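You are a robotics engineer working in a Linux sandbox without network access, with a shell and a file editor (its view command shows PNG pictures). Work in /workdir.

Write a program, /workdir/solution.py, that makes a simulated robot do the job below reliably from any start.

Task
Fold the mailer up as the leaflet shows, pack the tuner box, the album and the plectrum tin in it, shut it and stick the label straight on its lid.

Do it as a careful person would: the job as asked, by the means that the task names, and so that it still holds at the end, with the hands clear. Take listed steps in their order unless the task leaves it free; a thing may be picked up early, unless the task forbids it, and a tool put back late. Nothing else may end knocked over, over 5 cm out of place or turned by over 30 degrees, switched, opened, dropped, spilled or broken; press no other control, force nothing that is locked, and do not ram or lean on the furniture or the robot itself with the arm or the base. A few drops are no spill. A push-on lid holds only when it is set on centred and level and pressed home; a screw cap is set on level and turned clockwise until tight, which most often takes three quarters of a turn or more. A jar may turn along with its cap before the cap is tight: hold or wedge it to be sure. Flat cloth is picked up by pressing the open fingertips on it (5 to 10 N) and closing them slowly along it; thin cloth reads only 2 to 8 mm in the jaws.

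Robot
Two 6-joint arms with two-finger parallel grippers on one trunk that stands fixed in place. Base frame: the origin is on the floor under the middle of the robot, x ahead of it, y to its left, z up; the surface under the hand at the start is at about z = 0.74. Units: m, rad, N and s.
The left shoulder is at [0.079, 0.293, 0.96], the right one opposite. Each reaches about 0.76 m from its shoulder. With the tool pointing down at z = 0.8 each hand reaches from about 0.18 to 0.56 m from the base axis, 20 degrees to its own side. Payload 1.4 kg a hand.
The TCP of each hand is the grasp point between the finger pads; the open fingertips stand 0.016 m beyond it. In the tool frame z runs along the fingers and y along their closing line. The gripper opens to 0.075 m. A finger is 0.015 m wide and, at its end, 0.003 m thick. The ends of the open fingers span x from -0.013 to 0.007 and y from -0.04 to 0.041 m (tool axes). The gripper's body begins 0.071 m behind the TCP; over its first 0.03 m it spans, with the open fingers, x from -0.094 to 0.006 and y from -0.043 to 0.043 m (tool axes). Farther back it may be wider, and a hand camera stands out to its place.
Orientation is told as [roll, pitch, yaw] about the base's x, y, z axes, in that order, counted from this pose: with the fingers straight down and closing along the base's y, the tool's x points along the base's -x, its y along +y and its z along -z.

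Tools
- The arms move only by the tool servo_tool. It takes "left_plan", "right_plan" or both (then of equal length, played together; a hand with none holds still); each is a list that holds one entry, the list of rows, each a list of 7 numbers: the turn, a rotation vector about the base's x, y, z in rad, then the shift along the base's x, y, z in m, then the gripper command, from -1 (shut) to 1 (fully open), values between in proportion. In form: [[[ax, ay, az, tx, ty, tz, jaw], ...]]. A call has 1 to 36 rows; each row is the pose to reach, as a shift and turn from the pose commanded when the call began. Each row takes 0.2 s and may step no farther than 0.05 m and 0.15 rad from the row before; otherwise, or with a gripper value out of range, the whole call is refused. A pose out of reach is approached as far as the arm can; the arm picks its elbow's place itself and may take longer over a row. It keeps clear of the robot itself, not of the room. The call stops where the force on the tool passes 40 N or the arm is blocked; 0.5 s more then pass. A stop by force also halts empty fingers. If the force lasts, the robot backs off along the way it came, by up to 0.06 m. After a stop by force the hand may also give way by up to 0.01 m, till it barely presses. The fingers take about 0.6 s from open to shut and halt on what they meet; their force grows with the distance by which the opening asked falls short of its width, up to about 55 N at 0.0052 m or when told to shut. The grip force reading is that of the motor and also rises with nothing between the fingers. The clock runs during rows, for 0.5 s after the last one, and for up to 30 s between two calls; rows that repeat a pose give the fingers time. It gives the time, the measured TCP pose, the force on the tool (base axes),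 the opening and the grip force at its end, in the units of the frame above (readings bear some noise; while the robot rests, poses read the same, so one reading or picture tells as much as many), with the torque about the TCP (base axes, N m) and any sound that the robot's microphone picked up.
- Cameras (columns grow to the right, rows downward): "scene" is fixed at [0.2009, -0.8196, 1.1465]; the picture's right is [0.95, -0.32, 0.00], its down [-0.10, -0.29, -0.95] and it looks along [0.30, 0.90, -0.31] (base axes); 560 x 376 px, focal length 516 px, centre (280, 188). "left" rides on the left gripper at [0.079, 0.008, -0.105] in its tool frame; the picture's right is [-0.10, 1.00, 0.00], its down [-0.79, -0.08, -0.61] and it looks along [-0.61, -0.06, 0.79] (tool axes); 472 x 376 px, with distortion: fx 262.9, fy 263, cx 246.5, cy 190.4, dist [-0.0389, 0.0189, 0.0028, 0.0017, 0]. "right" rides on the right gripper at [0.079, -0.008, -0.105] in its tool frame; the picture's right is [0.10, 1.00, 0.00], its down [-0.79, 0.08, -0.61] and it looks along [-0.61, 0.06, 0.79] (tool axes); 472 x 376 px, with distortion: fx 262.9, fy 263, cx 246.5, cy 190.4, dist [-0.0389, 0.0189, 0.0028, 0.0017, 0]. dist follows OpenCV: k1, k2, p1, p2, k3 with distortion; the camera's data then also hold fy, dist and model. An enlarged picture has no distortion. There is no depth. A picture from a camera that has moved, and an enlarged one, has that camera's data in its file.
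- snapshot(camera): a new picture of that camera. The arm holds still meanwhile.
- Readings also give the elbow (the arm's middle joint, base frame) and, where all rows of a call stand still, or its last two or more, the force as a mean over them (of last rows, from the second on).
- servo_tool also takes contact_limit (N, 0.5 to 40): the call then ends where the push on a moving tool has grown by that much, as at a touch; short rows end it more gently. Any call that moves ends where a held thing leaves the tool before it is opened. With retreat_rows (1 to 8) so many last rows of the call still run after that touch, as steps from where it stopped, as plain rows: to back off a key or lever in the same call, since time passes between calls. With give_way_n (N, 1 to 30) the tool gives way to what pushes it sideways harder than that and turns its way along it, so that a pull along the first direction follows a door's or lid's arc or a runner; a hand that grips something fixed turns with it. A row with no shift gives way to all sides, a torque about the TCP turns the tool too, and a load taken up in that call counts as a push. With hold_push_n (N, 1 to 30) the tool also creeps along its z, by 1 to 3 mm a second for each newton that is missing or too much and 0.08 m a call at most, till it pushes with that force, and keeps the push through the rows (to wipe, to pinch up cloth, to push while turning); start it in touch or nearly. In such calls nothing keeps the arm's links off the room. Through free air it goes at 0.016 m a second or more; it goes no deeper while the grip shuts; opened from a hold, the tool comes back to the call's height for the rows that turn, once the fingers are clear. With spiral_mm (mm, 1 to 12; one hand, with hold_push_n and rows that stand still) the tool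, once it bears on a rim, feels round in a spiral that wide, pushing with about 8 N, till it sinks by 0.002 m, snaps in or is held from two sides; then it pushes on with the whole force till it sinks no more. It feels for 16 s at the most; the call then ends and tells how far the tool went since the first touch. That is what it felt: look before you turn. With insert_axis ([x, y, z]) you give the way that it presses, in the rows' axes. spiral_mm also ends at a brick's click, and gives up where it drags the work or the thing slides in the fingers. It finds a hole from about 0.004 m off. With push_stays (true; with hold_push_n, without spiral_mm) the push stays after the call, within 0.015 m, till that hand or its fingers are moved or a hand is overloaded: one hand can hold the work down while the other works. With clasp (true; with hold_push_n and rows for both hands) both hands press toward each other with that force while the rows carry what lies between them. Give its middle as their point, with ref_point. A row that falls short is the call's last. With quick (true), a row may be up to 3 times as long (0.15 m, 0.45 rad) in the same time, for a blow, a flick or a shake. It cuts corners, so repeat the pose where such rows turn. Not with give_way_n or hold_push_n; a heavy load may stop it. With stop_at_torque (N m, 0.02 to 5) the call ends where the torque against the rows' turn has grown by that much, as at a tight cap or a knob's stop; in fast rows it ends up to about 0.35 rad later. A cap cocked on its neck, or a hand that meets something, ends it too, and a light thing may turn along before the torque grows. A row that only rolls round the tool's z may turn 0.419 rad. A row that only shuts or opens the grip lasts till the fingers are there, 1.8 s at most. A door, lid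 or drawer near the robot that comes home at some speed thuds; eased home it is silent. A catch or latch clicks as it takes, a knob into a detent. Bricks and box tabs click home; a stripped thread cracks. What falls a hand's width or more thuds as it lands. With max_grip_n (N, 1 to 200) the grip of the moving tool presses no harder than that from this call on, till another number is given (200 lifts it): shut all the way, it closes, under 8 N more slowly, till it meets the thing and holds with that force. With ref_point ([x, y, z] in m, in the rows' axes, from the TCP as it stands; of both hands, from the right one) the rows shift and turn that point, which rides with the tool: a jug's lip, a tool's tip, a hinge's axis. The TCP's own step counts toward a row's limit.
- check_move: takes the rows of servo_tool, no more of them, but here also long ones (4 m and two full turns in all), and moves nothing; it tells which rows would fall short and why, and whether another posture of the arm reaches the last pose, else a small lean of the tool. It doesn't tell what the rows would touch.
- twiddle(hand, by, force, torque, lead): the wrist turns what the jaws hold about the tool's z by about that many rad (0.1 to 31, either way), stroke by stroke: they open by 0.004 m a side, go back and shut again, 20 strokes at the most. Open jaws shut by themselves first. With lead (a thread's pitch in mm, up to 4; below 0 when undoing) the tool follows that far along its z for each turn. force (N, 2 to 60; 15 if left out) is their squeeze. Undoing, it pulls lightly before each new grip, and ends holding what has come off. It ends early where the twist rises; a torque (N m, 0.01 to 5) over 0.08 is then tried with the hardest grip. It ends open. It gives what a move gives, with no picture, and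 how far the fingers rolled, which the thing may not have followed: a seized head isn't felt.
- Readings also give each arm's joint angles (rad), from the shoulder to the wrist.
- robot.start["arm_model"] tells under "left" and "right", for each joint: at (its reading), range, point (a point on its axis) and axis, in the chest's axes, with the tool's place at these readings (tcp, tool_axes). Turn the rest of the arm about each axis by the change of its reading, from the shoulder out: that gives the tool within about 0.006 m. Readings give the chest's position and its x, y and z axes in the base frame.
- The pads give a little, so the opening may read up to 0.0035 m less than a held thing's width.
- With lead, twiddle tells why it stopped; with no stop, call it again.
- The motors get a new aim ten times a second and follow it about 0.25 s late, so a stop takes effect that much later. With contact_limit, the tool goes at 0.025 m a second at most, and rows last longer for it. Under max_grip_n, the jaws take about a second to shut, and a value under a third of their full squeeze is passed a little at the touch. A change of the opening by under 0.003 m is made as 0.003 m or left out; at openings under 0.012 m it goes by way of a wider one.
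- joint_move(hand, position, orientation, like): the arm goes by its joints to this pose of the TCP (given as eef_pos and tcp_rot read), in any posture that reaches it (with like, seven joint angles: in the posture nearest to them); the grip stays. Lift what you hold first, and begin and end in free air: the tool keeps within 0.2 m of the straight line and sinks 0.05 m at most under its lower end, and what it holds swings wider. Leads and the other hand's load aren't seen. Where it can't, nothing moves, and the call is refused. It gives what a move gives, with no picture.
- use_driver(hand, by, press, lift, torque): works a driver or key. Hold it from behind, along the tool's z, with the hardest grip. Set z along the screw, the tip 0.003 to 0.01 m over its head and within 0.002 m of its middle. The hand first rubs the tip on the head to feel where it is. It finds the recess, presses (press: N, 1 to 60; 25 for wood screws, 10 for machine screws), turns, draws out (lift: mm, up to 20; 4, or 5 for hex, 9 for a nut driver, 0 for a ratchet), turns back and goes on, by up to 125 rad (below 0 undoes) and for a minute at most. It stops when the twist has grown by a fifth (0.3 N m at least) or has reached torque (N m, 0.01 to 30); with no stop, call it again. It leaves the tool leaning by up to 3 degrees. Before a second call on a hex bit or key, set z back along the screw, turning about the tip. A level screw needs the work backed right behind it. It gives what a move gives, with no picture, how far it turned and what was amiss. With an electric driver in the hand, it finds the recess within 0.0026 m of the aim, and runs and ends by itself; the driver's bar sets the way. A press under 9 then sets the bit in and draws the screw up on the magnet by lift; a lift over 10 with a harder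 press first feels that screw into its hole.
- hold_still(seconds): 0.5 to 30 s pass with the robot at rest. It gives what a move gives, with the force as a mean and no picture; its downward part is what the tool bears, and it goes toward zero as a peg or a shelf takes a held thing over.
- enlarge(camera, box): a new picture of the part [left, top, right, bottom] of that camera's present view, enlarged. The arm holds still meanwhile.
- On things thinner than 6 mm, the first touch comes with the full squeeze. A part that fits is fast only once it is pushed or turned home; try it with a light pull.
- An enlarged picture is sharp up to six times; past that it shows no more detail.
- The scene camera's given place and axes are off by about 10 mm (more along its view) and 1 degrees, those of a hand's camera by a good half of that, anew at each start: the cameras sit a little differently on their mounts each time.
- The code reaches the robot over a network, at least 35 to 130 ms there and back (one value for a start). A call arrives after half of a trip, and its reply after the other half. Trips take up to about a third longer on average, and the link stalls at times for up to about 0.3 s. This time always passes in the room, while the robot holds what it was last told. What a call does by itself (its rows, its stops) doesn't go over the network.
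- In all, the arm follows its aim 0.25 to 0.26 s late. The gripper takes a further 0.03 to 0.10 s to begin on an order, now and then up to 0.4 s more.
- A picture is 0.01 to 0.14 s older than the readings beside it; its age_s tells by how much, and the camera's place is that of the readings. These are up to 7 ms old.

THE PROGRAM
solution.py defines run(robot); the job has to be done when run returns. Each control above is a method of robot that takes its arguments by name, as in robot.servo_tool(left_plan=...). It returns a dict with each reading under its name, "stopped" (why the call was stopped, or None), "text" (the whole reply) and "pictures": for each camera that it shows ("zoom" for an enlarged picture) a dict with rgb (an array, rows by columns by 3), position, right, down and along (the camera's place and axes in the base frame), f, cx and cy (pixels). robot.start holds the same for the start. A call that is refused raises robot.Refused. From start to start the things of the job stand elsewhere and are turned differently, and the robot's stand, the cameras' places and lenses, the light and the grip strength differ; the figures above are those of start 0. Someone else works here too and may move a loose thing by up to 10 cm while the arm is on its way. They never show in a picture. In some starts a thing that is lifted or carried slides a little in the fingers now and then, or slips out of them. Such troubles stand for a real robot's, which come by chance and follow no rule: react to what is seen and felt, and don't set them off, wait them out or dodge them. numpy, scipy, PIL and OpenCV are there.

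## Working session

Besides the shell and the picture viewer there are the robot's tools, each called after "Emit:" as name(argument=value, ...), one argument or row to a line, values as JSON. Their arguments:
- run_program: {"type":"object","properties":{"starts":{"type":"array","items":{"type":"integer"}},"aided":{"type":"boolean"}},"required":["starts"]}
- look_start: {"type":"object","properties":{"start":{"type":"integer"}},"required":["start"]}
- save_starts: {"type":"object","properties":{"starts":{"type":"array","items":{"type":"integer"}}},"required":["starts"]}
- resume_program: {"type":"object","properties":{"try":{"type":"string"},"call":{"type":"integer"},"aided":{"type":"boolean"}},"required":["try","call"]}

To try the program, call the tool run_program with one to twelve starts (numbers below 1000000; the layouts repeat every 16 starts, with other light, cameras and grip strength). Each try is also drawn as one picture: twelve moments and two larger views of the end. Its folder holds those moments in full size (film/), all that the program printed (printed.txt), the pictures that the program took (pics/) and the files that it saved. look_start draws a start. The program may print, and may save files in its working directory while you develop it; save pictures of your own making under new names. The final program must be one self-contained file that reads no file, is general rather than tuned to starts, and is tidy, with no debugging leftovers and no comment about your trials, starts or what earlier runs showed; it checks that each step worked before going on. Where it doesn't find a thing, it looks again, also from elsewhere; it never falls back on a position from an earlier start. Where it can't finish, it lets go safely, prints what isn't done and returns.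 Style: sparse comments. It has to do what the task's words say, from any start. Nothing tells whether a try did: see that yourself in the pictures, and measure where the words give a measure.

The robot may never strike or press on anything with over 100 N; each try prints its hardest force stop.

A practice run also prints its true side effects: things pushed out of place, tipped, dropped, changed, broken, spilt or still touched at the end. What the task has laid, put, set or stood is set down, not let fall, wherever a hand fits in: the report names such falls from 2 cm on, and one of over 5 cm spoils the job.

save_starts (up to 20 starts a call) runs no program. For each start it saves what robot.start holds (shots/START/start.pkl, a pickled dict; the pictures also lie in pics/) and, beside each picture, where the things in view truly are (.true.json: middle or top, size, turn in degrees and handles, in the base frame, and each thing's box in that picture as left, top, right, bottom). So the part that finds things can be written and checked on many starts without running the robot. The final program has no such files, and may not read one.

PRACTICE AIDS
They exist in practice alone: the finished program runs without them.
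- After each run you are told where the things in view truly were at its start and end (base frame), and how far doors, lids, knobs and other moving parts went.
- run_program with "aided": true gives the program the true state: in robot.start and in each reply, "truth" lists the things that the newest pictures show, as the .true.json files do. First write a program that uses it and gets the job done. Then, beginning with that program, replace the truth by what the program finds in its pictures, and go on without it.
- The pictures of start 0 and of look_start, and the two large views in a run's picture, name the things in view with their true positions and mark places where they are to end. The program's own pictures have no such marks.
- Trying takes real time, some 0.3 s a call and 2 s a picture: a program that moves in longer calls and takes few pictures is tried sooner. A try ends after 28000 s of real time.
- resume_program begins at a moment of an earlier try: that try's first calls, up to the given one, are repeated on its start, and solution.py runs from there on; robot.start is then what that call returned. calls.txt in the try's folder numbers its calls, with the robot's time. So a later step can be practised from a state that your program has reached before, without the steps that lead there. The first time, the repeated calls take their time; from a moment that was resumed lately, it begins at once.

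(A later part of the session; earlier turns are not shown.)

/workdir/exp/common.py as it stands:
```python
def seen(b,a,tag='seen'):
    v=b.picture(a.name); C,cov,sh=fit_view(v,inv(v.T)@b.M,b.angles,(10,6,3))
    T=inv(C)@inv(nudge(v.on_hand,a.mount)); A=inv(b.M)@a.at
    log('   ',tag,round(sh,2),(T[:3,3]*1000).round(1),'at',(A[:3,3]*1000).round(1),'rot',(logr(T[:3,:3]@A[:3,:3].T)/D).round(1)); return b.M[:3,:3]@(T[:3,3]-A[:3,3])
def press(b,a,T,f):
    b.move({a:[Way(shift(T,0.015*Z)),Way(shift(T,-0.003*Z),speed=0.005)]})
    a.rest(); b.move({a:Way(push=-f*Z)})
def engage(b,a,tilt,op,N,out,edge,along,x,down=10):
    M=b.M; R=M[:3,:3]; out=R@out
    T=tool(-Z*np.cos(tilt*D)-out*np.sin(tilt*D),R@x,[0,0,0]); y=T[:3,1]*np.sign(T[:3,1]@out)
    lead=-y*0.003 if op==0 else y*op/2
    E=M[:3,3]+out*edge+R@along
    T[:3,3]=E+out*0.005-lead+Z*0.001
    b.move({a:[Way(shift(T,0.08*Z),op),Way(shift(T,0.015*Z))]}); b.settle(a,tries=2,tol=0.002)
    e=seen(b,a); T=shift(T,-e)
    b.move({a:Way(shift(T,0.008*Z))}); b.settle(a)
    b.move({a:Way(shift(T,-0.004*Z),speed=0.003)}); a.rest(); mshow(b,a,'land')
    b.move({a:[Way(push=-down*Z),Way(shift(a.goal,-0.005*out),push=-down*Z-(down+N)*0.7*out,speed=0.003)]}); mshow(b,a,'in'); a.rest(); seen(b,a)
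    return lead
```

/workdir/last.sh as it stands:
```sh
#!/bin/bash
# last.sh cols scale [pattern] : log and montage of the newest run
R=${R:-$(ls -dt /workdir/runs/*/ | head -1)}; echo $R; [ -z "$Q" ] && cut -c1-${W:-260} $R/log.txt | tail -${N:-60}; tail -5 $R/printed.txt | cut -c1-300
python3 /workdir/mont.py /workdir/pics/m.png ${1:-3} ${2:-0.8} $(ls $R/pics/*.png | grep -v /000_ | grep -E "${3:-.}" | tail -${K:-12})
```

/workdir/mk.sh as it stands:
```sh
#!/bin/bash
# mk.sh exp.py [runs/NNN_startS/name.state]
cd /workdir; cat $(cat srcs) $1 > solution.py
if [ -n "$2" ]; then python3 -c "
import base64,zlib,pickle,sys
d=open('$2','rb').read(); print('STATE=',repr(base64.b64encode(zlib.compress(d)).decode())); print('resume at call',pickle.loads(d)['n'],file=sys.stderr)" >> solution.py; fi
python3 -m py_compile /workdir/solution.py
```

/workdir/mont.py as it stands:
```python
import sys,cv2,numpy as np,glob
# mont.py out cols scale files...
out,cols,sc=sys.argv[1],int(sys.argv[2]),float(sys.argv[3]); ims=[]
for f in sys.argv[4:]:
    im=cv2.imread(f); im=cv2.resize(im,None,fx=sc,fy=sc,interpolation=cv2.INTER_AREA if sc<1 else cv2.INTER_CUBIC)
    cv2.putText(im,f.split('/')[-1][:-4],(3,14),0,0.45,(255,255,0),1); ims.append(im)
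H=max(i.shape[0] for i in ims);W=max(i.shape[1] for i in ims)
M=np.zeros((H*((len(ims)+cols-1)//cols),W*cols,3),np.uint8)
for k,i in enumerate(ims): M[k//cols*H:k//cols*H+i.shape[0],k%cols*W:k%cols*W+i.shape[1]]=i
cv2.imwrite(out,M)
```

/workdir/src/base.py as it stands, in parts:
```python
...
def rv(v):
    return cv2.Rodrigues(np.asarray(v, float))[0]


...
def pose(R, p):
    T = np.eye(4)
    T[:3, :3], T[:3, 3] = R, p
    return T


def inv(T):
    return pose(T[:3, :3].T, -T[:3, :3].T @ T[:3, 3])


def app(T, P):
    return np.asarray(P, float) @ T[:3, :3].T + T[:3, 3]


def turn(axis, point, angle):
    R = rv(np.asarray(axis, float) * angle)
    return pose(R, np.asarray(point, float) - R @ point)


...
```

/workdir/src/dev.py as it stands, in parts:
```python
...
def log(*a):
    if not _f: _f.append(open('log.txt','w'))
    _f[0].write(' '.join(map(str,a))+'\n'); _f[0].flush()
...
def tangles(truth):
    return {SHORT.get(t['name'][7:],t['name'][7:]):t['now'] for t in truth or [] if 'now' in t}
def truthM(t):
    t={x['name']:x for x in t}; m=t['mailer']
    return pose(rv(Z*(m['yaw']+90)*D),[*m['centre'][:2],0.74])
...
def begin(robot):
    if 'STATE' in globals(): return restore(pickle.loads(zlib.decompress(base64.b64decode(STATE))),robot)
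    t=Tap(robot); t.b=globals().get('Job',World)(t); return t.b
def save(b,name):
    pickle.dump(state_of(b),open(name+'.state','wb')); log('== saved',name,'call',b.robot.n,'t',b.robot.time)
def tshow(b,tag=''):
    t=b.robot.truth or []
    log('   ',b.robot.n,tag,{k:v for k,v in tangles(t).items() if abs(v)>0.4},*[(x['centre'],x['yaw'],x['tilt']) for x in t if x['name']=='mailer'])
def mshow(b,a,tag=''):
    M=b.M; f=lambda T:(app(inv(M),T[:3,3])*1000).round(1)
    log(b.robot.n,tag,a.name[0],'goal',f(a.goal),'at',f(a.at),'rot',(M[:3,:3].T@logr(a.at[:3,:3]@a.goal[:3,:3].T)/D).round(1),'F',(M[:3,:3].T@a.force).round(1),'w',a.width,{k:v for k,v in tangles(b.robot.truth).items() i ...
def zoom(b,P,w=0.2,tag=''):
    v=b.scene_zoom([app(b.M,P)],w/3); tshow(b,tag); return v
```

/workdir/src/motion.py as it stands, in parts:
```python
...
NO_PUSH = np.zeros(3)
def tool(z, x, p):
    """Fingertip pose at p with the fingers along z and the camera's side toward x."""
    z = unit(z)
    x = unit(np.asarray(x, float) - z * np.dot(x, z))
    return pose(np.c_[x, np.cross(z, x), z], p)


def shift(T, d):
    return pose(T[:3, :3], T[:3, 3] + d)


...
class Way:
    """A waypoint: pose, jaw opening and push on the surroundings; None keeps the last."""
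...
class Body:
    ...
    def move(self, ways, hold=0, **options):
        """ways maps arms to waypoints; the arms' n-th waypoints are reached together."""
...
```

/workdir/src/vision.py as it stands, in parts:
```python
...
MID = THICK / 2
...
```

```bash
cd /workdir && K=6 ./last.sh 3 0.8
```

```text
/workdir/runs/015_start4/
34  l goal [16.2 69.8  1.5] at [13.7 72.3 -4.2] rot [0.5 1.2 0.4] F [ 2.2 -2.  19.3] w 0.0 {}
== saved held call 34 t 57.9
    seen 0.87 [-108.   -54.6   16.6] at [-111.1  -57.6   18.5] rot [-1.6  0.1  0.3]
41 land r goal [-117.4  -65.8    2.3] at [-117.4  -65.8    2.3] rot [-0.6  0.3  0.3] F [-2.2  0.7  4.3] w 0.0448 {}
42 in r goal [-112.4  -65.8    2.3] at [-103.9  -68.6    2.6] rot [-1.1 -1.6  0.6] F [-10.8  -2.1   7.9] w 0.0451 {}
    seen 0.82 [-106.3  -62.5    1.1] at [-103.9  -68.6    2.6] rot [-1.4  0.7 -0.1]
    44  {} ([0.419, 0.001, 0.741], -85.0, 0)
45 15 r goal [-102.4  -68.6   18.1] at [-101.9  -69.4    6.7] rot [-0.4 -0.4  0.3] F [-6.7  1.5 -5.7] w 0.0454 {'front': 1.0}
46 30 r goal [-97.  -68.6  32.7] at [-66.6 -56.8  39.3] rot [ 2.  -5.9  0.6] F [ 0.5  1.6 -1. ] w 0.0451 {}
47 45 r goal [-87.9 -68.6  45.4] at [-68.9 -60.5  44.5] rot [ 1.4 -3.6  0.9] F [-0.3  0.4 -1.7] w 0.0451 {}
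    48  {} ([0.424, 0.0, 0.741], -82.0, 0)
49 60 r goal [-75.9 -68.6  55.3] at [-71.6 -66.7  51.5] rot [ 0.4 -0.7  0.8] F [-1.9 -0.5 -0.3] w 0.0451 {}
50 70 r goal [-60.4 -68.6  43.1] at [-62.  -67.4  41.4] rot [0.  0.4 0.7] F [-1.4 -1.7  0.7] w 0.0451 {}
    51  {} ([0.424, 0.0, 0.741], -82.0, 0)
== saved up call 51 t 77.0
52 ('top', 70) r goal [-60.4 -68.6  43.1] at [-61.7 -67.2  41.4] rot [0.  0.4 0.7] F [-2.4 -1.   1.2] w 0.0451 {}
53 ('back', 20) r goal [-84.1 -68.6  17. ] at [-87.3 -71.3  13.4] rot [-0.1  0.7 -0.6] F [0.1 1.9 0.8] w 0.0451 {}
    55  {} ([0.424, 0.0, 0.741], -82.0, 0)
56 ('top', 90) r goal [-46.3 -68.6  46.4] at [-48.8 -67.7  45. ] rot [0.2 0.6 0.7] F [-3.3 -1.6  0.8] w 0.0451 {}
57 ('back', 35) r goal [-79.6 -68.6  26.9] at [-80.7 -72.4  24.7] rot [-0.5  0.1 -0.7] F [ 0.5 -0.9  1.5] w 0.0451 {}
    59  {} ([0.424, 0.0, 0.741], -82.0, 0)
60 ('top', 120) r goal [-25.1 -68.6  41.8] at [-27.4 -68.   40.9] rot [-0.3  0.6  0.7] F [-2.3 -1.6  0.7] w 0.0451 {}
61 ('back', 60) r goal [-66.9 -68.6  39.7] at [-68.3 -72.6  37.2] rot [-0.7  0.2 -0.5] F [ 2.3  0.9 -0.9] w 0.0451 {}
    63  {} ([0.424, 0.0, 0.741], -82.0, 0)
64 ('top', 150) r goal [ -9.1 -68.6  27.3] at [-10.2 -67.2  26.4] rot [-0.1  0.7  0.8] F [-3.  -1.5  0.2] w 0.0451 {}
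65 ('back', 75) r goal [-57.  -68.6  44.4] at [-58.2 -72.6  41. ] rot [-0.6  0.3 -0.9] F [ 2.3  2.5 -1.4] w 0.0451 {}
    67  {} ([0.424, 0.0, 0.741], -82.0, 0)
```

```bash
cd /workdir && cat > exp/e12.py <<'EOF'
def tz(b):
    return [(t['name'][7:],t['centre'][2]) for t in b.robot.truth if t['name'] in('mailer','mailer front wall')]
def run(robot):
    b=begin(robot); L,a=b.left,b.right; M=b.M; R=M[:3,:3]
    T=M@tool([-0.1,-0.8,-1],[-1,0,0],[0.0,0.02,0.003])
    b.move({L:Way(shift(T,0.1*Z),0),a:Way(tool(-Z,-Y,[0.3,-0.2,0.9]))}); press(b,L,T,30); mshow(b,L); save(b,'held')
    N=7; lead=engage(b,a,8,0.045,N,-X,0.129,[0,-0.06,0],-Y); save(b,'in')
    out=-R[:,0]; ax=np.cross(out,Z); H=app(M,[-0.0665,0,MID]); T=a.goal; c=T[:3,3]+lead
    zoom(b,[-0.11,-0.06,0.01],0.1)
    def at(t,dr=0,N=0):
        G=turn(ax,H,t*D); return Way(shift(T,app(G,c-out*dr)-c),push=G[:3,:3]@(-N*out),speed=0.005)
    b.move({a:[Way(push=-2*Z-N*out)]}); mshow(b,a,0)
    for t in (2,4,6,8,10,12,14,16,18,21,24,27,30,35,40):
        b.move({a:at(t,0,N)}); mshow(b,a,t); log('      ',tz(b))
        if t in(6,12,18,30): zoom(b,[-0.11,-0.06,0.01],0.1)
        if t>10 and tangles(b.robot.truth).get('front',9)<0.3: break
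EOF
cat exp/common.py exp/e12.py > exp/x.py; ./mk.sh exp/x.py runs/014_start4/survey.state
```

```text
resume at call 31
```

Emit:
resume_program(
  try="014_start4",
  call=31,
  aided=true,
)

```text
start 4: the program ran to its end; ended at 81 s after 33 calls; force stops 0; side effects: ml box is still touched; ml box front is still touched; picture: runs/016_start4/film.png
truly, at the start (base frame, m): mailer middle [0.417, 0.002, 0.741], turned -85.0 degrees; tuner box middle [0.536, 0.285, 0.749], turned -3.0 degrees; mailer inside top [0.421, 0.002, 0.743], turned -85.0 degrees; album middle [0.648, 0.322, 0.748], turned 68.0 degrees; plectrum tin middle [0.404, 0.314, 0.748], turned 26.0 degrees; label middle [0.591, -0.22, 0.815], turned -90.0 degrees; mailer right front ear middle [0.332, -0.141, 0.741], turned to -0.0 degrees (shut 90.0, open 0.0); mailer front wall middle [0.32, -0.007, 0.741], turned to 0.0 degrees (shut 90.0, open 0.0); mailer right outer wall middle [0.429, -0.138, 0.741], turned to 0.0 degrees (shut 90.0, open 0.0); mailer right wall top middle [0.432, -0.173, 0.741], turned to 0.0 degrees (shut 90.0, open 0.0); mailer right inner wall middle [0.434, -0.207, 0.741], turned to 0.0 degrees (shut 90.0, open 0.0); mailer left front ear middle [0.309, 0.128, 0.741], turned to -0.0 degrees (shut 90.0, open 0.0); mailer right back ear middle [0.525, -0.125, 0.741], turned to 0.0 degrees (shut 90.0, open 0.0); mailer back wall middle [0.515, 0.01, 0.741], turned to -0.0 degrees (shut 90.0, open 0.0); mailer left outer wall middle [0.405, 0.141, 0.741], turned to 0.0 degrees (shut 90.0, open 0.0); mailer left wall top middle [0.403, 0.176, 0.741], turned to 0.0 degrees (shut 90.0, open 0.0)
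truly, at the end (base frame, m): mailer middle [0.417, 0.001, 0.741], turned -85.0 degrees; tuner box middle [0.536, 0.285, 0.749], turned -3.0 degrees; mailer inside top [0.421, 0.001, 0.743], turned -85.0 degrees; album middle [0.648, 0.322, 0.748], turned 68.0 degrees; plectrum tin middle [0.404, 0.314, 0.748], turned 26.0 degrees; label middle [0.591, -0.22, 0.815], turned -90.0 degrees; mailer front wall middle [0.322, -0.008, 0.753], turned to 20.7 degrees (shut 90.0, open 0.0); mailer right front ear middle [0.335, -0.142, 0.752], turned to 0.0 degrees (shut 90.0, open 0.0); mailer back wall middle [0.515, 0.009, 0.741], turned to 0.0 degrees (shut 90.0, open 0.0); mailer left outer wall middle [0.405, 0.14, 0.741], turned to 0.0 degrees (shut 90.0, open 0.0); mailer right outer wall middle [0.43, -0.139, 0.742], turned to 0.0 degrees (shut 90.0, open 0.0); mailer left front ear middle [0.311, 0.127, 0.752], turned to 0.0 degrees (shut 90.0, open 0.0); mailer left back ear middle [0.502, 0.144, 0.741], turned to 0.0 degrees (shut 90.0, open 0.0); mailer left wall top middle [0.402, 0.175, 0.742], turned to -0.0 degrees (shut 90.0, open 0.0); mailer right wall top middle [0.433, -0.173, 0.742], turned to -0.0 degrees (shut 90.0, open 0.0); mailer left inner wall middle [0.399, 0.209, 0.742], turned to -0.0 degrees (shut 90.0, open 0.0)
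truly, parts that move: mailer right front ear turns from 90 (shut) to 0 (open) degrees: -0 at the start, -0 to -0 on the way, 0 at the end; mailer front wall turns from 90 (shut) to 0 (open) degrees: 0 at the start, 0 to 20.7 on the way, 20.7 at the end; mailer right outer wall turns from 90 (shut) to 0 (open) degrees: 0 at the start, 0 to 0 on the way, 0 at the end; mailer right wall top turns from 90 (shut) to 0 (open) degrees: 0 at the start, 0 to 0 on the way, -0 at the end; mailer right inner wall turns from 90 (shut) to 0 (open) degrees: 0 at the start, 0 to 0 on the way, 0 at the end; mailer left front ear turns from 90 (shut) to 0 (open) degrees: -0 at the start, -0 to -0 on the way, 0 at the end; mailer right back ear turns from 90 (shut) to 0 (open) degrees: 0 at the start, 0 to 0 on the way, 0 at the end; mailer back wall turns from 90 (shut) to 0 (open) degrees: -0 at the start, -0 to -0 on the way, 0 at the end
```

```bash
cd /workdir && K=6 ./last.sh 3 0.8 zoom
```

```text
/workdir/runs/016_start4/
34  l goal [-4.7 19.9  2.4] at [-9.2 23.9 -6.4] rot [ 1.1  1.1 -0. ] F [ 1.6 -2.6 26. ] w 0.0 {}
== saved held call 34 t 58.5
    seen 0.81 [-107.5  -56.8   17.2] at [-111.   -58.9   19. ] rot [-1.6  0.2 -0. ]
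41 land r goal [-118.5  -65.2    2.3] at [-118.5  -65.2    2.3] rot [-0.5  0.5  0.3] F [-0.7  0.4  4.2] w 0.0451 {}
42 in r goal [-113.5  -65.2    2.3] at [-106.2  -67.6    2.4] rot [-1.  -1.5  0.5] F [-10.7  -1.5   9.5] w 0.0454 {}
    seen 0.83 [-106.   -62.5    0.9] at [-106.2  -67.6    2.4] rot [-1.7  1.1  0.5]
== saved in call 43 t 67.3
    44  {} ([0.417, 0.001, 0.741], -85.0, 0)
45 0 r goal [-106.2  -67.6    2.4] at [-105.5  -67.8    3.2] rot [-1.  -1.3  0.6] F [-8.7  0.   4.7] w 0.0454 {}
46 2 r goal [-106.2  -67.6    4.6] at [-105.2  -68.     4.2] rot [-1.  -1.3  0.6] F [-6.9  1.3 -0.8] w 0.0454 {}
       [('', 0.741), ('front wall', 0.742)]
47 4 r goal [-106.2  -67.6    6.7] at [-104.9  -68.1    5.1] rot [-0.9 -1.2  0.5] F [-7.1  0.1 -2.4] w 0.0454 {'front': 0.6}
       [('', 0.741), ('front wall', 0.742)]
48 6 r goal [-106.1  -67.6    8.9] at [-104.9  -68.4    6.2] rot [-1.  -0.9  0.4] F [-6.6 -0.  -3.2] w 0.0454 {'front': 1.8}
       [('', 0.741), ('front wall', 0.742)]
    49  {'front': 1.8} ([0.417, 0.001, 0.741], -85.0, 0)
50 8 r goal [-105.9  -67.6   11. ] at [-104.9  -68.3    6.6] rot [-1.1 -0.9  0.3] F [-6.5  0.7 -2.8] w 0.0454 {'front': 2.1}
       [('', 0.741), ('front wall', 0.743)]
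51 10 r goal [-105.6  -67.6   13.2] at [-104.9  -68.1    8. ] rot [-1.  -0.7  0.2] F [-6.   1.1 -3.5] w 0.0454 {'front': 3.4}
       [('', 0.741), ('front wall', 0.743)]
52 12 r goal [-105.3  -67.6   15.3] at [-104.9  -68.2    9.4] rot [-0.7 -0.5  0.1] F [-5.9  0.4 -2.8] w 0.0454 {'front': 4.9}
       [('', 0.741), ('front wall', 0.744)]
    53  {'front': 4.9} ([0.417, 0.001, 0.741], -85.0, 0)
54 14 r goal [-104.9  -67.6   17.5] at [-105.1  -68.    11.3] rot [-0.5 -0.3  0.5] F [-5.8  0.5 -3. ] w 0.0454 {'front': 6.7}
       [('', 0.741), ('front wall', 0.745)]
55 16 r goal [-104.4  -67.6   19.6] at [-104.9  -68.    11.6] rot [-0.5 -0.2  0.6] F [-7.2  0.2 -3.6] w 0.0454 {'front': 7.1}
       [('', 0.741), ('front wall', 0.745)]
56 18 r goal [-103.8  -67.6   21.7] at [-104.7  -68.    13.6] rot [-0.5 -0.2  0.6] F [-6.7  1.7 -3.6] w 0.0454 {'front': 8.7}
       [('', 0.741), ('front wall', 0.746)]
    57  {'front': 8.7} ([0.417, 0.001, 0.741], -85.0, 0)
58 21 r goal [-102.9  -67.6   24.7] at [-104.5  -68.1   14.9] rot [-0.1 -0.1  0.3] F [-6.8  1.1 -4.1] w 0.0454 {'front': 10.4}
       [('', 0.741), ('front wall', 0.747)]
59 24 r goal [-101.7  -67.6   27.8] at [-103.9  -68.1   17.1] rot [-0.2  0.5  0.5] F [-5.   0.  -3.5] w 0.0454 {'front': 12.4}
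       [('', 0.741), ('front wall', 0.748)]
60 27 r goal [-100.4  -67.6   30.8] at [-103.8  -68.1   18.4] rot [-0.2  0.8  0.5] F [-6.1  1.1 -4.7] w 0.0454 {'front': 13.0}
       [('', 0.741), ('front wall', 0.749)]
61 30 r goal [-99.  -67.6  33.7] at [-103.3  -67.9   20.1] rot [-0.1  0.7  0.6] F [-5.3  1.  -5. ] w 0.0454 {'front': 14.9}
       [('', 0.741), ('front wall', 0.75)]
    62  {'front': 14.9} ([0.417, 0.001, 0.741], -85.0, 0)
63 35 r goal [-96.3 -67.6  38.3] at [-102.6  -68.1   22.4] rot [-0.   1.3  0.7] F [-5.7  0.7 -5.5] w 0.0454 {'front': 17.1}
       [('', 0.741), ('front wall', 0.751)]
64 40 r goal [-93.1 -67.6  42.7] at [-101.5  -68.    25.6] rot [0.3 2.1 0.5] F [-5.5  0.9 -4.5] w 0.0454 {'front': 20.7}
       [('', 0.741), ('front wall', 0.753)]
```

```bash
cd /workdir && cat > exp/e13.py <<'EOF'
def run(robot):
    b=begin(robot); L,a=b.left,b.right; M=b.M; R=M[:3,:3]
    out=-R[:,0]; ax=np.cross(out,Z); H=app(M,[-0.0665,0,MID]); T=a.goal; lead=T[:3,1]*np.sign(T[:3,1]@out)*0.0225; c=T[:3,3]+lead
    zoom(b,[-0.06,-0.03,0.03],0.3); N=9
    def at(t,dr=0,N=0,F=0):
        G=turn(ax,H,t*D); return Way(shift(T,app(G,c-out*dr)-c),push=G[:3,:3]@(-N*out+F*Z),speed=0.005)
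    b.move({a:[Way(push=-2*Z-N*out)]+[at(t,0,N,min(4,t)) for t in (2,4,6,9,12,15)]}); mshow(b,a,15)
    b.move({a:[at(t,0,N,5) for t in (20,25,30)]}); mshow(b,a,30)
    b.move({a:[at(t,0,N*0.7,5) for t in (35,40,45)]}); mshow(b,a,45)
    b.move({a:[at(t,0,N*0.4,5) for t in (50,55,60)]}); mshow(b,a,60)
    b.move({a:[at(65,0.005,0,5),at(70,0.012,0,5),at(70,0.018,0,4)]}); mshow(b,a,70); zoom(b,[-0.06,-0.03,0.03],0.3); save(b,'up')
    last=70
    for top,back in ((70,20),(90,35),(120,60),(150,75)):
        b.move({a:[at(t,0.018,0,min(6,(t-last+5)/4)) for t in np.arange(last,top+1,5)]}); mshow(b,a,('top',top))
        if top>100: zoom(b,[-0.06,-0.03,0.03],0.3)
        b.move({a:[at(t,0.018) for t in np.arange(top,back-1,-5)]},hold=3); mshow(b,a,('back',back)); last=back
        b.robot.hold_still(seconds=5); tshow(b)
        if top>100: zoom(b,[-0.06,-0.03,0.03],0.3)
EOF
cat exp/common.py exp/e13.py > exp/x.py; ./mk.sh exp/x.py runs/016_start4/in.state; head -3 runs/016_start4/calls.txt;  tail -2 runs/016_start4/calls.txt
```

```text
1 0.1 s snapshot
2 2.5 s servo_tool
3 4.6 s servo_tool
63 80.0 s servo_tool
64 81.0 s servo_toolresume at call 43
```

Emit:
resume_program(
  try="016_start4",
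  call=43,
  aided=true,
)

```text
start 4: the program ran to its end; ended at 128 s after 23 calls; force stops 1, the hardest at 40 N; side effects: ml box is still touched; picture: runs/017_start4/film.png
truly, at the start (base frame, m): mailer middle [0.417, 0.002, 0.741], turned -85.0 degrees; tuner box middle [0.536, 0.285, 0.749], turned -3.0 degrees; mailer inside top [0.421, 0.002, 0.743], turned -85.0 degrees; album middle [0.648, 0.322, 0.748], turned 68.0 degrees; plectrum tin middle [0.404, 0.314, 0.748], turned 26.0 degrees; label middle [0.591, -0.22, 0.815], turned -90.0 degrees; mailer right front ear middle [0.332, -0.141, 0.741], turned to -0.0 degrees (shut 90.0, open 0.0); mailer front wall middle [0.32, -0.007, 0.741], turned to 0.0 degrees (shut 90.0, open 0.0); mailer right outer wall middle [0.429, -0.138, 0.741], turned to 0.0 degrees (shut 90.0, open 0.0); mailer right wall top middle [0.432, -0.173, 0.741], turned to 0.0 degrees (shut 90.0, open 0.0); mailer right inner wall middle [0.434, -0.207, 0.741], turned to 0.0 degrees (shut 90.0, open 0.0); mailer left front ear middle [0.309, 0.128, 0.741], turned to -0.0 degrees (shut 90.0, open 0.0); mailer right back ear middle [0.525, -0.125, 0.741], turned to 0.0 degrees (shut 90.0, open 0.0); mailer back wall middle [0.515, 0.01, 0.741], turned to -0.0 degrees (shut 90.0, open 0.0); mailer left outer wall middle [0.405, 0.141, 0.741], turned to 0.0 degrees (shut 90.0, open 0.0); mailer left wall top middle [0.403, 0.176, 0.741], turned to 0.0 degrees (shut 90.0, open 0.0)
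truly, at the end (base frame, m): mailer middle [0.427, 0.002, 0.741], turned -81.0 degrees; tuner box middle [0.536, 0.285, 0.749], turned -3.0 degrees; mailer inside top [0.43, 0.002, 0.743], turned -81.0 degrees; album middle [0.648, 0.322, 0.748], turned 68.0 degrees; plectrum tin middle [0.404, 0.314, 0.748], turned 26.0 degrees; label middle [0.591, -0.22, 0.815], turned -90.0 degrees; mailer front wall middle [0.33, -0.013, 0.742], turned to 0.7 degrees (shut 90.0, open 0.0); mailer right front ear middle [0.351, -0.146, 0.742], turned to 0.0 degrees (shut 90.0, open 0.0); mailer back wall middle [0.524, 0.017, 0.741], turned to 0.0 degrees (shut 90.0, open 0.0); mailer left outer wall middle [0.405, 0.14, 0.742], turned to 0.2 degrees (shut 90.0, open 0.0); mailer right outer wall middle [0.448, -0.137, 0.742], turned to 0.1 degrees (shut 90.0, open 0.0); mailer left front ear middle [0.31, 0.12, 0.742], turned to 0.0 degrees (shut 90.0, open 0.0); mailer right wall top middle [0.453, -0.171, 0.742], turned to -0.1 degrees (shut 90.0, open 0.0); mailer left wall top middle [0.4, 0.174, 0.742], turned to -0.1 degrees (shut 90.0, open 0.0); mailer left back ear middle [0.502, 0.15, 0.742], turned to 0.0 degrees (shut 90.0, open 0.0); mailer right inner wall middle [0.458, -0.205, 0.742], turned to -0.0 degrees (shut 90.0, open 0.0)
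truly, parts that move: mailer right front ear turns from 90 (shut) to 0 (open) degrees: -0 at the start, -0 to -0 on the way, 0 at the end; mailer front wall turns from 90 (shut) to 0 (open) degrees: 0 at the start, 0 to 5.3 on the way, 0.7 at the end; mailer right outer wall turns from 90 (shut) to 0 (open) degrees: 0 at the start, 0 to 0.3 on the way, 0.1 at the end; mailer right wall top turns from 90 (shut) to 0 (open) degrees: 0 at the start, -0.1 to 0 on the way, -0.1 at the end; mailer right inner wall turns from 90 (shut) to 0 (open) degrees: 0 at the start, 0 to 0 on the way, -0 at the end; mailer left front ear turns from 90 (shut) to 0 (open) degrees: -0 at the start, -0 to -0 on the way, 0 at the end; mailer right back ear turns from 90 (shut) to 0 (open) degrees: 0 at the start, 0 to 0.3 on the way, 0.3 at the end; mailer back wall turns from 90 (shut) to 0 (open) degrees: -0 at the start, -0 to -0 on the way, 0 at the end
```

```bash
cd /workdir && K=6 ./last.sh 3 0.8 zoom
```

```text
/workdir/runs/017_start4/
    44  {} ([0.417, 0.001, 0.741], -85.0, 0)
  !! call 45 stopped: stopped in row 9 (left hand): the force on the tool passed its limit at 40 N (the readings are from after the stop); the commanded pose is now the mea
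45 15 r goal [-103.   -67.6    9.7] at [-103.   -67.6    9.7] rot [0. 0. 0.] F [-0.9  0.4 -1. ] w 0.0451 {'front': 5.3, 'outer_l': 0.6}
46 30 r goal [-99.  -67.6  33.7] at [-38.4 -48.3  53.6] rot [  3.6 -12.6   0.4] F [ 0.1  0.9 -2.7] w 0.0451 {'front': 0.7}
47 45 r goal [-89.6 -67.6  46.9] at [-39.3 -54.3  61.2] rot [  2.4 -11.1   0.1] F [ 0.1  0.8 -1.3] w 0.0451 {'front': 0.7}
48 60 r goal [-77.1 -67.6  57.2] at [-37.7 -58.1  69.6] rot [ 1.9 -8.7  0.5] F [-1.4 -1.8  0.2] w 0.0451 {'front': 0.7}
49 70 r goal [-61.4 -67.6  45.2] at [-31.4 -60.1  55.6] rot [ 1.2 -6.6  0.5] F [-2.2 -1.3  0.5] w 0.0451 {'front': 0.7}
    50  {'front': 0.7} ([0.427, 0.002, 0.741], -81.0, 0)
== saved up call 50 t 77.1
51 ('top', 70) r goal [-61.4 -67.6  45.2] at [-37.  -56.1  51. ] rot [ 2.3 -5.   0.8] F [-1.2 -0.3  0.4] w 0.0451 {'front': 0.7}
52 ('back', 20) r goal [-86.3 -67.6  17.6] at [-86.5 -72.8  14.9] rot [-0.4 -0.1 -1. ] F [ 0.6 -0.6  1.4] w 0.0451 {'front': 0.7}
    53  {'front': 0.7} ([0.427, 0.002, 0.741], -81.0, 0)
54 ('top', 90) r goal [-46.5 -67.6  48.6] at [ -6.9 -57.8  61.2] rot [ 2.1 -8.7  0.6] F [-1.7 -1.9  0.3] w 0.0451 {'front': 0.7}
55 ('back', 35) r goal [-81.5 -67.6  28. ] at [-81.  -73.1  25.8] rot [-1.1 -0.4 -0.9] F [ 0.3 -0.7  2.3] w 0.0451 {'front': 0.7}
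    56  {'front': 0.7} ([0.427, 0.002, 0.741], -81.0, 0)
57 ('top', 120) r goal [-24.2 -67.6  43.8] at [  6.7 -61.7  47.5] rot [ 1.5 -6.5  0.3] F [-3.3 -0.8  0.1] w 0.0451 {'front': 0.7}
    58  {'front': 0.7} ([0.427, 0.002, 0.741], -81.0, 0)
59 ('back', 60) r goal [-68.1 -67.6  41.6] at [-67.1 -73.4  39.4] rot [-0.7 -0.3 -0.9] F [1.1 1.6 0.2] w 0.0451 {'front': 0.7}
    60  {'front': 0.7} ([0.427, 0.002, 0.741], -81.0, 0)
    61  {'front': 0.7} ([0.427, 0.002, 0.741], -81.0, 0)
62 ('top', 150) r goal [ -7.3 -67.6  28.5] at [  9.7 -61.9  21.2] rot [ 1.6 -3.3  0.6] F [-3.  -1.7 -0.1] w 0.0451 {'front': 0.7}
    63  {'front': 0.7} ([0.427, 0.002, 0.741], -81.0, 0)
64 ('back', 75) r goal [-57.8 -67.6  46.5] at [-56.6 -72.8  43.7] rot [-1.  -0.2 -0.7] F [2.  1.3 0. ] w 0.0451 {'front': 0.7}
    65  {'front': 0.7} ([0.427, 0.002, 0.741], -81.0, 0)
    66  {'front': 0.7} ([0.427, 0.002, 0.741], -81.0, 0)
```

```bash
cd /workdir && cat > exp/e13.py <<'EOF'
def run(robot):
    b=begin(robot); L,a=b.left,b.right; M=b.M; R=M[:3,:3]
    out=-R[:,0]; ax=np.cross(out,Z); H=app(M,[-0.0665,0,MID]); T=a.goal; lead=T[:3,1]*np.sign(T[:3,1]@out)*0.0225; c=T[:3,3]+lead
    zoom(b,[-0.06,-0.03,0.03],0.3); N=8
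    def at(t,dr=0,N=0,F=0):
        G=turn(ax,H,t*D); return Way(shift(T,app(G,c-out*dr)-c),push=G[:3,:3]@(-N*out+F*Z),speed=0.005)
    def go(ws,tag,hold=0):
        b.move({a:ws,L:[Way(push=-22*Z-0.7*w.push*[1,1,0]) for w in ws]},hold=hold); mshow(b,a,tag); mshow(b,L); tshow(b)
        if b.reply['stopped']: log(b.reply['text']); raise SystemExit
    go([Way(push=-2*Z-N*out)]+[at(t,0,N,min(4,t/2)) for t in (2,4,6,8,10,12,15)],15)
    go([at(t,0,N,5) for t in (18,21,24,27,30)],30)
    go([at(t,0,N*0.7,5) for t in (35,40,45)],45)
    go([at(t,0,N*0.4,5) for t in (50,55,60)],60)
    go([at(65,0.005,0,5),at(70,0.012,0,5),at(70,0.018,0,4)],70); zoom(b,[-0.06,-0.03,0.03],0.3); save(b,'up')
    last=70
    for top,back in ((70,20),(90,35),(120,60),(150,75)):
        if top>100: b.move({L:[Way(push=NO_PUSH),Way(shift(L.goal,0.02*Z)),Way(shift(L.goal,0.02*Z+R@[0.04,0.06,0]))]}); press(b,L,M@tool([-0.1,-0.8,-1],[-1,0,0],[0.04,0.085,0.003]),20)
        go([at(t,0.018,0,min(6,(t-last+5)/4)) for t in np.arange(last,top+1,5)],('top',top))
        if top>100: zoom(b,[-0.06,-0.03,0.03],0.3)
        go([at(t,0.018) for t in np.arange(top,back-1,-5)],('back',back),3); last=back
        b.robot.hold_still(seconds=5); tshow(b)
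        if top>100: zoom(b,[-0.06,-0.03,0.03],0.3)
EOF
cat exp/common.py exp/e13.py > exp/x.py; ./mk.sh exp/x.py runs/016_start4/in.state
```

```text
resume at call 43
```

Emit:
resume_program(
  try="016_start4",
  call=43,
  aided=true,
)

```text
start 4: the program ran to its end; ended at 142 s after 29 calls; force stops 0; side effects: ml box is still touched; picture: runs/018_start4/film.png
truly, at the start (base frame, m): mailer middle [0.417, 0.002, 0.741], turned -85.0 degrees; tuner box middle [0.536, 0.285, 0.749], turned -3.0 degrees; mailer inside top [0.421, 0.002, 0.743], turned -85.0 degrees; album middle [0.648, 0.322, 0.748], turned 68.0 degrees; plectrum tin middle [0.404, 0.314, 0.748], turned 26.0 degrees; label middle [0.591, -0.22, 0.815], turned -90.0 degrees; mailer right front ear middle [0.332, -0.141, 0.741], turned to -0.0 degrees (shut 90.0, open 0.0); mailer front wall middle [0.32, -0.007, 0.741], turned to 0.0 degrees (shut 90.0, open 0.0); mailer right outer wall middle [0.429, -0.138, 0.741], turned to 0.0 degrees (shut 90.0, open 0.0); mailer right wall top middle [0.432, -0.173, 0.741], turned to 0.0 degrees (shut 90.0, open 0.0); mailer right inner wall middle [0.434, -0.207, 0.741], turned to 0.0 degrees (shut 90.0, open 0.0); mailer left front ear middle [0.309, 0.128, 0.741], turned to -0.0 degrees (shut 90.0, open 0.0); mailer right back ear middle [0.525, -0.125, 0.741], turned to 0.0 degrees (shut 90.0, open 0.0); mailer back wall middle [0.515, 0.01, 0.741], turned to -0.0 degrees (shut 90.0, open 0.0); mailer left outer wall middle [0.405, 0.141, 0.741], turned to 0.0 degrees (shut 90.0, open 0.0); mailer left wall top middle [0.403, 0.176, 0.741], turned to 0.0 degrees (shut 90.0, open 0.0)
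truly, at the end (base frame, m): mailer middle [0.43, -0.003, 0.741], turned -78.0 degrees; mailer inside top [0.434, -0.002, 0.743], turned -78.0 degrees; album middle [0.648, 0.322, 0.748], turned 68.0 degrees; label middle [0.591, -0.22, 0.815], turned -90.0 degrees; mailer left outer wall middle [0.402, 0.134, 0.742], turned to 0.1 degrees (shut 90.0, open 0.0); mailer front wall middle [0.355, -0.018, 0.771], turned to 70.6 degrees (shut 90.0, open 0.0); mailer left back ear middle [0.498, 0.149, 0.742], turned to 0.1 degrees (shut 90.0, open 0.0); mailer right front ear middle [0.382, -0.15, 0.77], turned to -1.1 degrees (shut 90.0, open 0.0); mailer left wall top middle [0.395, 0.169, 0.742], turned to -0.0 degrees (shut 90.0, open 0.0); mailer back wall middle [0.527, 0.017, 0.741], turned to 0.0 degrees (shut 90.0, open 0.0); mailer left inner wall middle [0.388, 0.202, 0.742], turned to -0.0 degrees (shut 90.0, open 0.0); mailer left front ear middle [0.328, 0.114, 0.77], turned to -1.1 degrees (shut 90.0, open 0.0); mailer right outer wall middle [0.459, -0.14, 0.742], turned to 0.0 degrees (shut 90.0, open 0.0); mailer right wall top middle [0.466, -0.174, 0.742], turned to -0.1 degrees (shut 90.0, open 0.0); mailer left lid wing middle [0.598, 0.155, 0.742], turned to 0.0 degrees (shut 90.0, open 0.0); mailer right inner wall middle [0.473, -0.207, 0.742], turned to -0.0 degrees (shut 90.0, open 0.0)
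truly, parts that move: mailer right front ear turns from 90 (shut) to 0 (open) degrees: -0 at the start, -1.9 to -0 on the way, -1.1 at the end; mailer front wall turns from 90 (shut) to 0 (open) degrees: 0 at the start, 0 to 135.8 on the way, 70.6 at the end; mailer right outer wall turns from 90 (shut) to 0 (open) degrees: 0 at the start, 0 to 0.2 on the way, 0 at the end; mailer right wall top turns from 90 (shut) to 0 (open) degrees: 0 at the start, -0.1 to 0 on the way, -0.1 at the end; mailer right inner wall turns from 90 (shut) to 0 (open) degrees: 0 at the start, 0 to 0 on the way, -0 at the end; mailer left front ear turns from 90 (shut) to 0 (open) degrees: -0 at the start, -1.9 to -0 on the way, -1.1 at the end; mailer right back ear turns from 90 (shut) to 0 (open) degrees: 0 at the start, 0 to 0.1 on the way, 0.1 at the end; mailer back wall turns from 90 (shut) to 0 (open) degrees: -0 at the start, -0 to -0 on the way, 0 at the end
```

```bash
cd /workdir && K=6 ./last.sh 3 0.8 zoom
```

```text
/workdir/runs/018_start4/
    44  {} ([0.417, 0.001, 0.741], -85.0, 0)
45 15 r goal [-104.6  -67.6   18.5] at [-102.8  -69.5   16. ] rot [-1.2 -1.1  0.5] F [-8.5 -0.6 -4.4] w 0.0458 {'front': 10.2}
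45  l goal [-4.7 19.9  2.4] at [-11.6  21.9  -4.7] rot [ 1.   1.3 -0.3] F [ 6.8 -0.1 19.9] w 0.0 {'front': 10.2}
    45  {'front': 10.2} ([0.418, 0.001, 0.741], -85.0, 0)
46 30 r goal [-99.  -67.6  33.7] at [-94.9 -72.3  28. ] rot [-1.4 -1.1  0.8] F [-6.8 -1.9 -5.2] w 0.0458 {'front': 20.9, 'outer_l': 0.6}
46  l goal [-4.7 19.9  2.4] at [-9.9 22.6 -4.6] rot [ 1.3  0.8 -0.4] F [ 7.  -1.2 18.8] w 0.0 {'front': 20.9, 'outer_l': 0.6}
    46  {'front': 20.9, 'outer_l': 0.6} ([0.42, 0.001, 0.741], -83.0, 0)
47 45 r goal [-89.6 -67.6  46.9] at [-87.8 -71.2  41.2] rot [-1.2 -0.5  0.6] F [-5.3  1.3 -2.1] w 0.0454 {'front': 35.9, 'outer_l': 0.6}
47  l goal [-4.7 19.9  2.4] at [-9.3 22.8 -4.8] rot [ 1.3  0.7 -0.3] F [ 4.9 -2.  18.7] w 0.0 {'front': 35.9, 'outer_l': 0.6}
    47  {'front': 35.9, 'outer_l': 0.6} ([0.42, 0.001, 0.741], -83.0, 0)
48 60 r goal [-77.1 -67.6  57.2] at [-75.8 -70.4  53.6] rot [-0.8 -0.3  0.6] F [-5.7 -3.1 -0.9] w 0.0454 {'front': 54.0, 'outer_l': 0.6}
48  l goal [-4.7 19.9  2.4] at [-9.  23.  -4.8] rot [ 1.3  0.6 -0.3] F [ 3.7  0.2 20.7] w 0.0 {'front': 54.0, 'outer_l': 0.6}
    48  {'front': 54.0, 'outer_l': 0.6} ([0.42, 0.001, 0.741], -83.0, 0)
49 70 r goal [-61.4 -67.6  45.2] at [-69.8 -70.4  49. ] rot [-1.2  1.5  1.1] F [-6.8 -1.6  4.1] w 0.0454 {'front': 60.2, 'outer_l': 0.6}
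49  l goal [-4.7 19.9  2.4] at [-8.2 23.  -4.6] rot [ 1.4  0.5 -0.2] F [ 2.   0.9 19.1] w 0.0 {'front': 60.2, 'outer_l': 0.6}
    49  {'front': 60.2, 'outer_l': 0.6} ([0.42, 0.001, 0.741], -83.0, 0)
    50  {'front': 60.2, 'outer_l': 0.6} ([0.42, 0.001, 0.741], -83.0, 0)
== saved up call 50 t 77.0
51 ('top', 70) r goal [-61.4 -67.6  45.2] at [-73.2 -69.3  45.1] rot [-0.9  2.5  1.2] F [-6.7 -2.   2. ] w 0.0454 {'front': 57.7, 'outer_l': 0.6}
51  l goal [-4.7 19.9  2.4] at [-5.7 22.8 -4.2] rot [ 1.3  0.1 -0.1] F [ 1.4 -0.7 20.3] w 0.0 {'front': 57.7, 'outer_l': 0.6}
    51  {'front': 57.7, 'outer_l': 0.6} ([0.42, 0.001, 0.741], -83.0, 0)
52 ('back', 20) r goal [-86.3 -67.6  17.6] at [-98.9 -70.5  14.5] rot [-0.3  2.8 -0.7] F [-1.4  0.5  2. ] w 0.0451 {'front': 23.2, 'outer_l': 0.6}
52  l goal [-4.7 19.9  2.4] at [-4.3 23.2 -3.6] rot [ 1.2 -0.2 -0. ] F [ 1.5 -0.3 19.4] w 0.0 {'front': 23.2, 'outer_l': 0.6}
    52  {'front': 23.2, 'outer_l': 0.6} ([0.421, 0.001, 0.741], -83.0, 0)
    53  {'front': 22.6, 'outer_l': 0.6} ([0.421, 0.001, 0.741], -83.0, 0)
54 ('top', 90) r goal [-46.5 -67.6  48.6] at [-41.1 -70.   53.5] rot [-0.9 -1.5  0.7] F [-7.3 -1.7  2.4] w 0.0454 {'front': 88.3, 'outer_l': 0.6}
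54  l goal [-4.7 19.9  2.4] at [-8.9 22.9 -4.7] rot [ 1.4  0.5 -0.2] F [ 3.4 -0.1 19.8] w 0.0 {'front': 88.3, 'outer_l': 0.6}
    54  {'front': 88.3, 'outer_l': 0.6} ([0.421, 0.001, 0.741], -83.0, 0)
55 ('back', 35) r goal [-81.5 -67.6  28. ] at [-86.6 -73.5  24.1] rot [-0.8  0.8 -0.7] F [ 0.1 -1.1  0.8] w 0.0451 {'front': 42.6, 'outer_l': 0.6}
55  l goal [-4.7 19.9  2.4] at [-3.8 23.2 -3.6] rot [ 1.2 -0.3  0. ] F [ 0.2  0.4 20.3] w 0.0 {'front': 42.6, 'outer_l': 0.6}
    55  {'front': 42.6, 'outer_l': 0.6} ([0.421, 0.001, 0.741], -83.0, 0)
    56  {'front': 42.6, 'outer_l': 0.6} ([0.421, 0.001, 0.741], -83.0, 0)
60 ('top', 120) r goal [-24.2 -67.6  43.8] at [-26.8 -74.6  42.8] rot [-1.6  0.5  0.7] F [-7.3 -2.6  2. ] w 0.0454 {'outer_l': 0.5, 'front': 89.3}
60  l goal [38.2 84.8  1.5] at [34.7 85.4 -5.8] rot [ 0.6  0.1 -0.9] F [ 3.2 -1.4 18.5] w 0.0 {'outer_l': 0.5, 'front': 89.3}
    60  {'outer_l': 0.5, 'front': 89.3} ([0.43, -0.003, 0.741], -78.0, 0)
    61  {'outer_l': 0.5, 'front': 89.3} ([0.43, -0.003, 0.741], -78.0, 0)
62 ('back', 60) r goal [-68.1 -67.6  41.6] at [-70.7 -71.3  38.5] rot [-0.8  0.6 -0.5] F [ 1.5  1.8 -1.8] w 0.0451 {'front': 47.0, 'outer_l': 0.5}
62  l goal [38.2 84.8  1.5] at [39.5 86.1 -5. ] rot [ 0.4 -0.6 -0.6] F [ 1.2  0.1 20.2] w 0.0 {'front': 47.0, 'outer_l': 0.5}
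    62  {'front': 47.0, 'outer_l': 0.5} ([0.43, -0.003, 0.741], -78.0, 0)
    63  {'front': 47.0} ([0.43, -0.003, 0.741], -78.0, 0)
    64  {'front': 47.0} ([0.43, -0.003, 0.741], -78.0, 0)
68 ('top', 150) r goal [ -7.3 -67.6  28.5] at [  1.9 -61.6  34.5] rot [ 1.2 -2.1  0.8] F [-5.6 -1.7  8.5] w 0.0451 {'front': 135.7, 'fear_r': -1.7, 'fear_l': -1.7}
68  l goal [36.6 84.1  1.6] at [34.5 85.5 -4.8] rot [ 1.3  0.5 -0.2] F [ 1.5 -0.8 18.9] w 0.0 {'front': 135.7, 'fear_r': -1.7, 'fear_l': -1.7}
    68  {'front': 135.7, 'fear_r': -1.7, 'fear_l': -1.7} ([0.43, -0.003, 0.741], -78.0, 0)
    69  {'front': 135.8, 'fear_r': -1.9, 'fear_l': -1.9} ([0.43, -0.003, 0.741], -78.0, 0)
70 ('back', 75) r goal [-57.8 -67.6  46.5] at [-59.7 -71.7  43.2] rot [-0.8  0.3 -0.7] F [ 2.8  1.9 -1.3] w 0.0451 {'front': 70.6, 'fear_r': -1.1, 'fear_l': -1.1}
70  l goal [36.6 84.1  1.6] at [36.1 86.5 -4.6] rot [ 1.2  0.3 -0. ] F [ 0.5  0.1 19.7] w 0.0 {'front': 70.6, 'fear_r': -1.1, 'fear_l': -1.1}
    70  {'front': 70.6, 'fear_r': -1.1, 'fear_l': -1.1} ([0.43, -0.003, 0.741], -78.0, 0)
    71  {'front': 70.6, 'fear_r': -1.1, 'fear_l': -1.1} ([0.43, -0.003, 0.741], -78.0, 0)
    72  {'front': 70.6, 'fear_r': -1.1, 'fear_l': -1.1} ([0.43, -0.003, 0.741], -78.0, 0)
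```

```bash
cd /workdir && cat > exp/e14.py <<'EOF'
M0=pose(rv(Z*5*D),[0.417,0.002,0.74])
def run(robot):
    b=begin(robot); L,a=b.left,b.right; Mb=b.M
    zoom(b,[-0.06,-0.03,0.03],0.3)
    def ang(): return tangles(b.robot.truth)['front']
    def at(t,r=0.05,F=0):
        b.M=M=Mb@inv(M0)@truthM(b.robot.truth)
        G=turn(Y,[-0.0665,0,MID],t*D); p=app(G,[-0.0665-r,-0.05,-0.002])
        return Way(M@tool([0.14,0.1,-1],-Y,p+[0.0225,0,0.003]),push=M[:3,:3]@G[:3,:3]@(F*Z),speed=0.008)
    def go(ws):
        b.move({a:ws,L:[Way(push=-22*Z-0.9*w.push*[1,1,0]) for w in ws]})
    def to(top):
        t0=ang(); F=lambda t:min(t/14,(t-t0+6)/5)
        go([at(t,F=F(t)) for t in np.linspace(t0,top,int((top-t0)/6)+2)]); e=0
        for _ in range(4):
            if abs(top-ang())<2: break
            e+=top-ang(); go([at(min(top+e,182),F=F(top)+max(0,top+e-182)/3)])
        mshow(b,a,('to',top))
    def release():
        t0=ang(); go([at(t) for t in np.linspace(t0,t0*0.45,8)]); b.robot.hold_still(seconds=2); mshow(b,a,'released'); tshow(b)
    to(90); b.robot.hold_still(seconds=20); mshow(b,a,'dwell'); release()
    to(90); release()
    to(90); release()
    b.move({L:[Way(push=NO_PUSH),Way(shift(L.goal,0.02*Z)),Way(shift(L.goal,0.02*Z+b.M[:3,:3]@[0.04,0.04,0]))]}); press(b,L,b.M@tool([-0.1,-0.8,-1],[-1,0,0],[0.04,0.06,0.003]),20)
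    to(120); release()
    to(120); b.robot.hold_still(seconds=20); mshow(b,a,'dwell'); release()
    to(150); release()
    to(175); zoom(b,[-0.06,-0.03,0.03],0.3); release(); zoom(b,[-0.06,-0.03,0.03],0.3)
    b.robot.hold_still(seconds=30); tshow(b)
EOF
cat exp/common.py exp/e14.py > exp/x.py; ./mk.sh exp/x.py runs/018_start4/up.state
```

```text
resume at call 50
```

Emit:
resume_program(
  try="018_start4",
  call=50,
  aided=true,
)

```text
start 4: the program ran to its end; ended at 271 s after 54 calls; force stops 0; side effects: ml box is still touched; ml box front is still touched; picture: runs/019_start4/film.png
truly, at the start (base frame, m): mailer middle [0.417, 0.002, 0.741], turned -85.0 degrees; tuner box middle [0.536, 0.285, 0.749], turned -3.0 degrees; mailer inside top [0.421, 0.002, 0.743], turned -85.0 degrees; album middle [0.648, 0.322, 0.748], turned 68.0 degrees; plectrum tin middle [0.404, 0.314, 0.748], turned 26.0 degrees; label middle [0.591, -0.22, 0.815], turned -90.0 degrees; mailer right front ear middle [0.332, -0.141, 0.741], turned to -0.0 degrees (shut 90.0, open 0.0); mailer front wall middle [0.32, -0.007, 0.741], turned to 0.0 degrees (shut 90.0, open 0.0); mailer right outer wall middle [0.429, -0.138, 0.741], turned to 0.0 degrees (shut 90.0, open 0.0); mailer right wall top middle [0.432, -0.173, 0.741], turned to 0.0 degrees (shut 90.0, open 0.0); mailer right inner wall middle [0.434, -0.207, 0.741], turned to 0.0 degrees (shut 90.0, open 0.0); mailer left front ear middle [0.309, 0.128, 0.741], turned to -0.0 degrees (shut 90.0, open 0.0); mailer right back ear middle [0.525, -0.125, 0.741], turned to 0.0 degrees (shut 90.0, open 0.0); mailer back wall middle [0.515, 0.01, 0.741], turned to -0.0 degrees (shut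 90.0, open 0.0); mailer left outer wall middle [0.405, 0.141, 0.741], turned to 0.0 degrees (shut 90.0, open 0.0); mailer left wall top middle [0.403, 0.176, 0.741], turned to 0.0 degrees (shut 90.0, open 0.0)
truly, at the end (base frame, m): mailer middle [0.414, 0.004, 0.741], turned -86.0 degrees; tuner box middle [0.536, 0.285, 0.749], turned -3.0 degrees; mailer inside top [0.418, 0.004, 0.743], turned -86.0 degrees; album middle [0.648, 0.322, 0.748], turned 68.0 degrees; label middle [0.591, -0.22, 0.815], turned -90.0 degrees; mailer front wall middle [0.316, -0.003, 0.741], turned to -0.0 degrees (shut 90.0, open 0.0); mailer left back ear middle [0.501, 0.145, 0.742], turned to 0.0 degrees (shut 90.0, open 0.0); mailer left outer wall middle [0.404, 0.144, 0.742], turned to 0.1 degrees (shut 90.0, open 0.0); mailer back wall middle [0.512, 0.011, 0.741], turned to 0.0 degrees (shut 90.0, open 0.0); mailer right front ear middle [0.327, -0.137, 0.742], turned to 0.0 degrees (shut 90.0, open 0.0); mailer right outer wall middle [0.424, -0.136, 0.742], turned to 0.3 degrees (shut 90.0, open 0.0); mailer right wall top middle [0.426, -0.17, 0.742], turned to -0.1 degrees (shut 90.0, open 0.0); mailer left lid wing middle [0.601, 0.138, 0.742], turned to 0.0 degrees (shut 90.0, open 0.0); mailer left front ear middle [0.308, 0.132, 0.741], turned to 0.0 degrees (shut 90.0, open 0.0); mailer lid middle [0.608, 0.018, 0.742], turned to -0.0 degrees (shut 90.0, open 0.0); mailer right inner wall middle [0.429, -0.205, 0.742], turned to -0.0 degrees (shut 90.0, open 0.0)
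truly, parts that move: mailer right front ear turns from 90 (shut) to 0 (open) degrees: -0 at the start, -0 to -0 on the way, 0 at the end; mailer front wall turns from 90 (shut) to 0 (open) degrees: 0 at the start, 0 to 127.5 on the way, -0 at the end; mailer right outer wall turns from 90 (shut) to 0 (open) degrees: 0 at the start, 0 to 0.5 on the way, 0.3 at the end; mailer right wall top turns from 90 (shut) to 0 (open) degrees: 0 at the start, -0.1 to 0 on the way, -0.1 at the end; mailer right inner wall turns from 90 (shut) to 0 (open) degrees: 0 at the start, 0 to 0 on the way, -0 at the end; mailer left front ear turns from 90 (shut) to 0 (open) degrees: -0 at the start, -0 to -0 on the way, 0 at the end; mailer right back ear turns from 90 (shut) to 0 (open) degrees: 0 at the start, 0 to 0.1 on the way, 0.1 at the end; mailer back wall turns from 90 (shut) to 0 (open) degrees: -0 at the start, -0 to 0.1 on the way, 0 at the end
```

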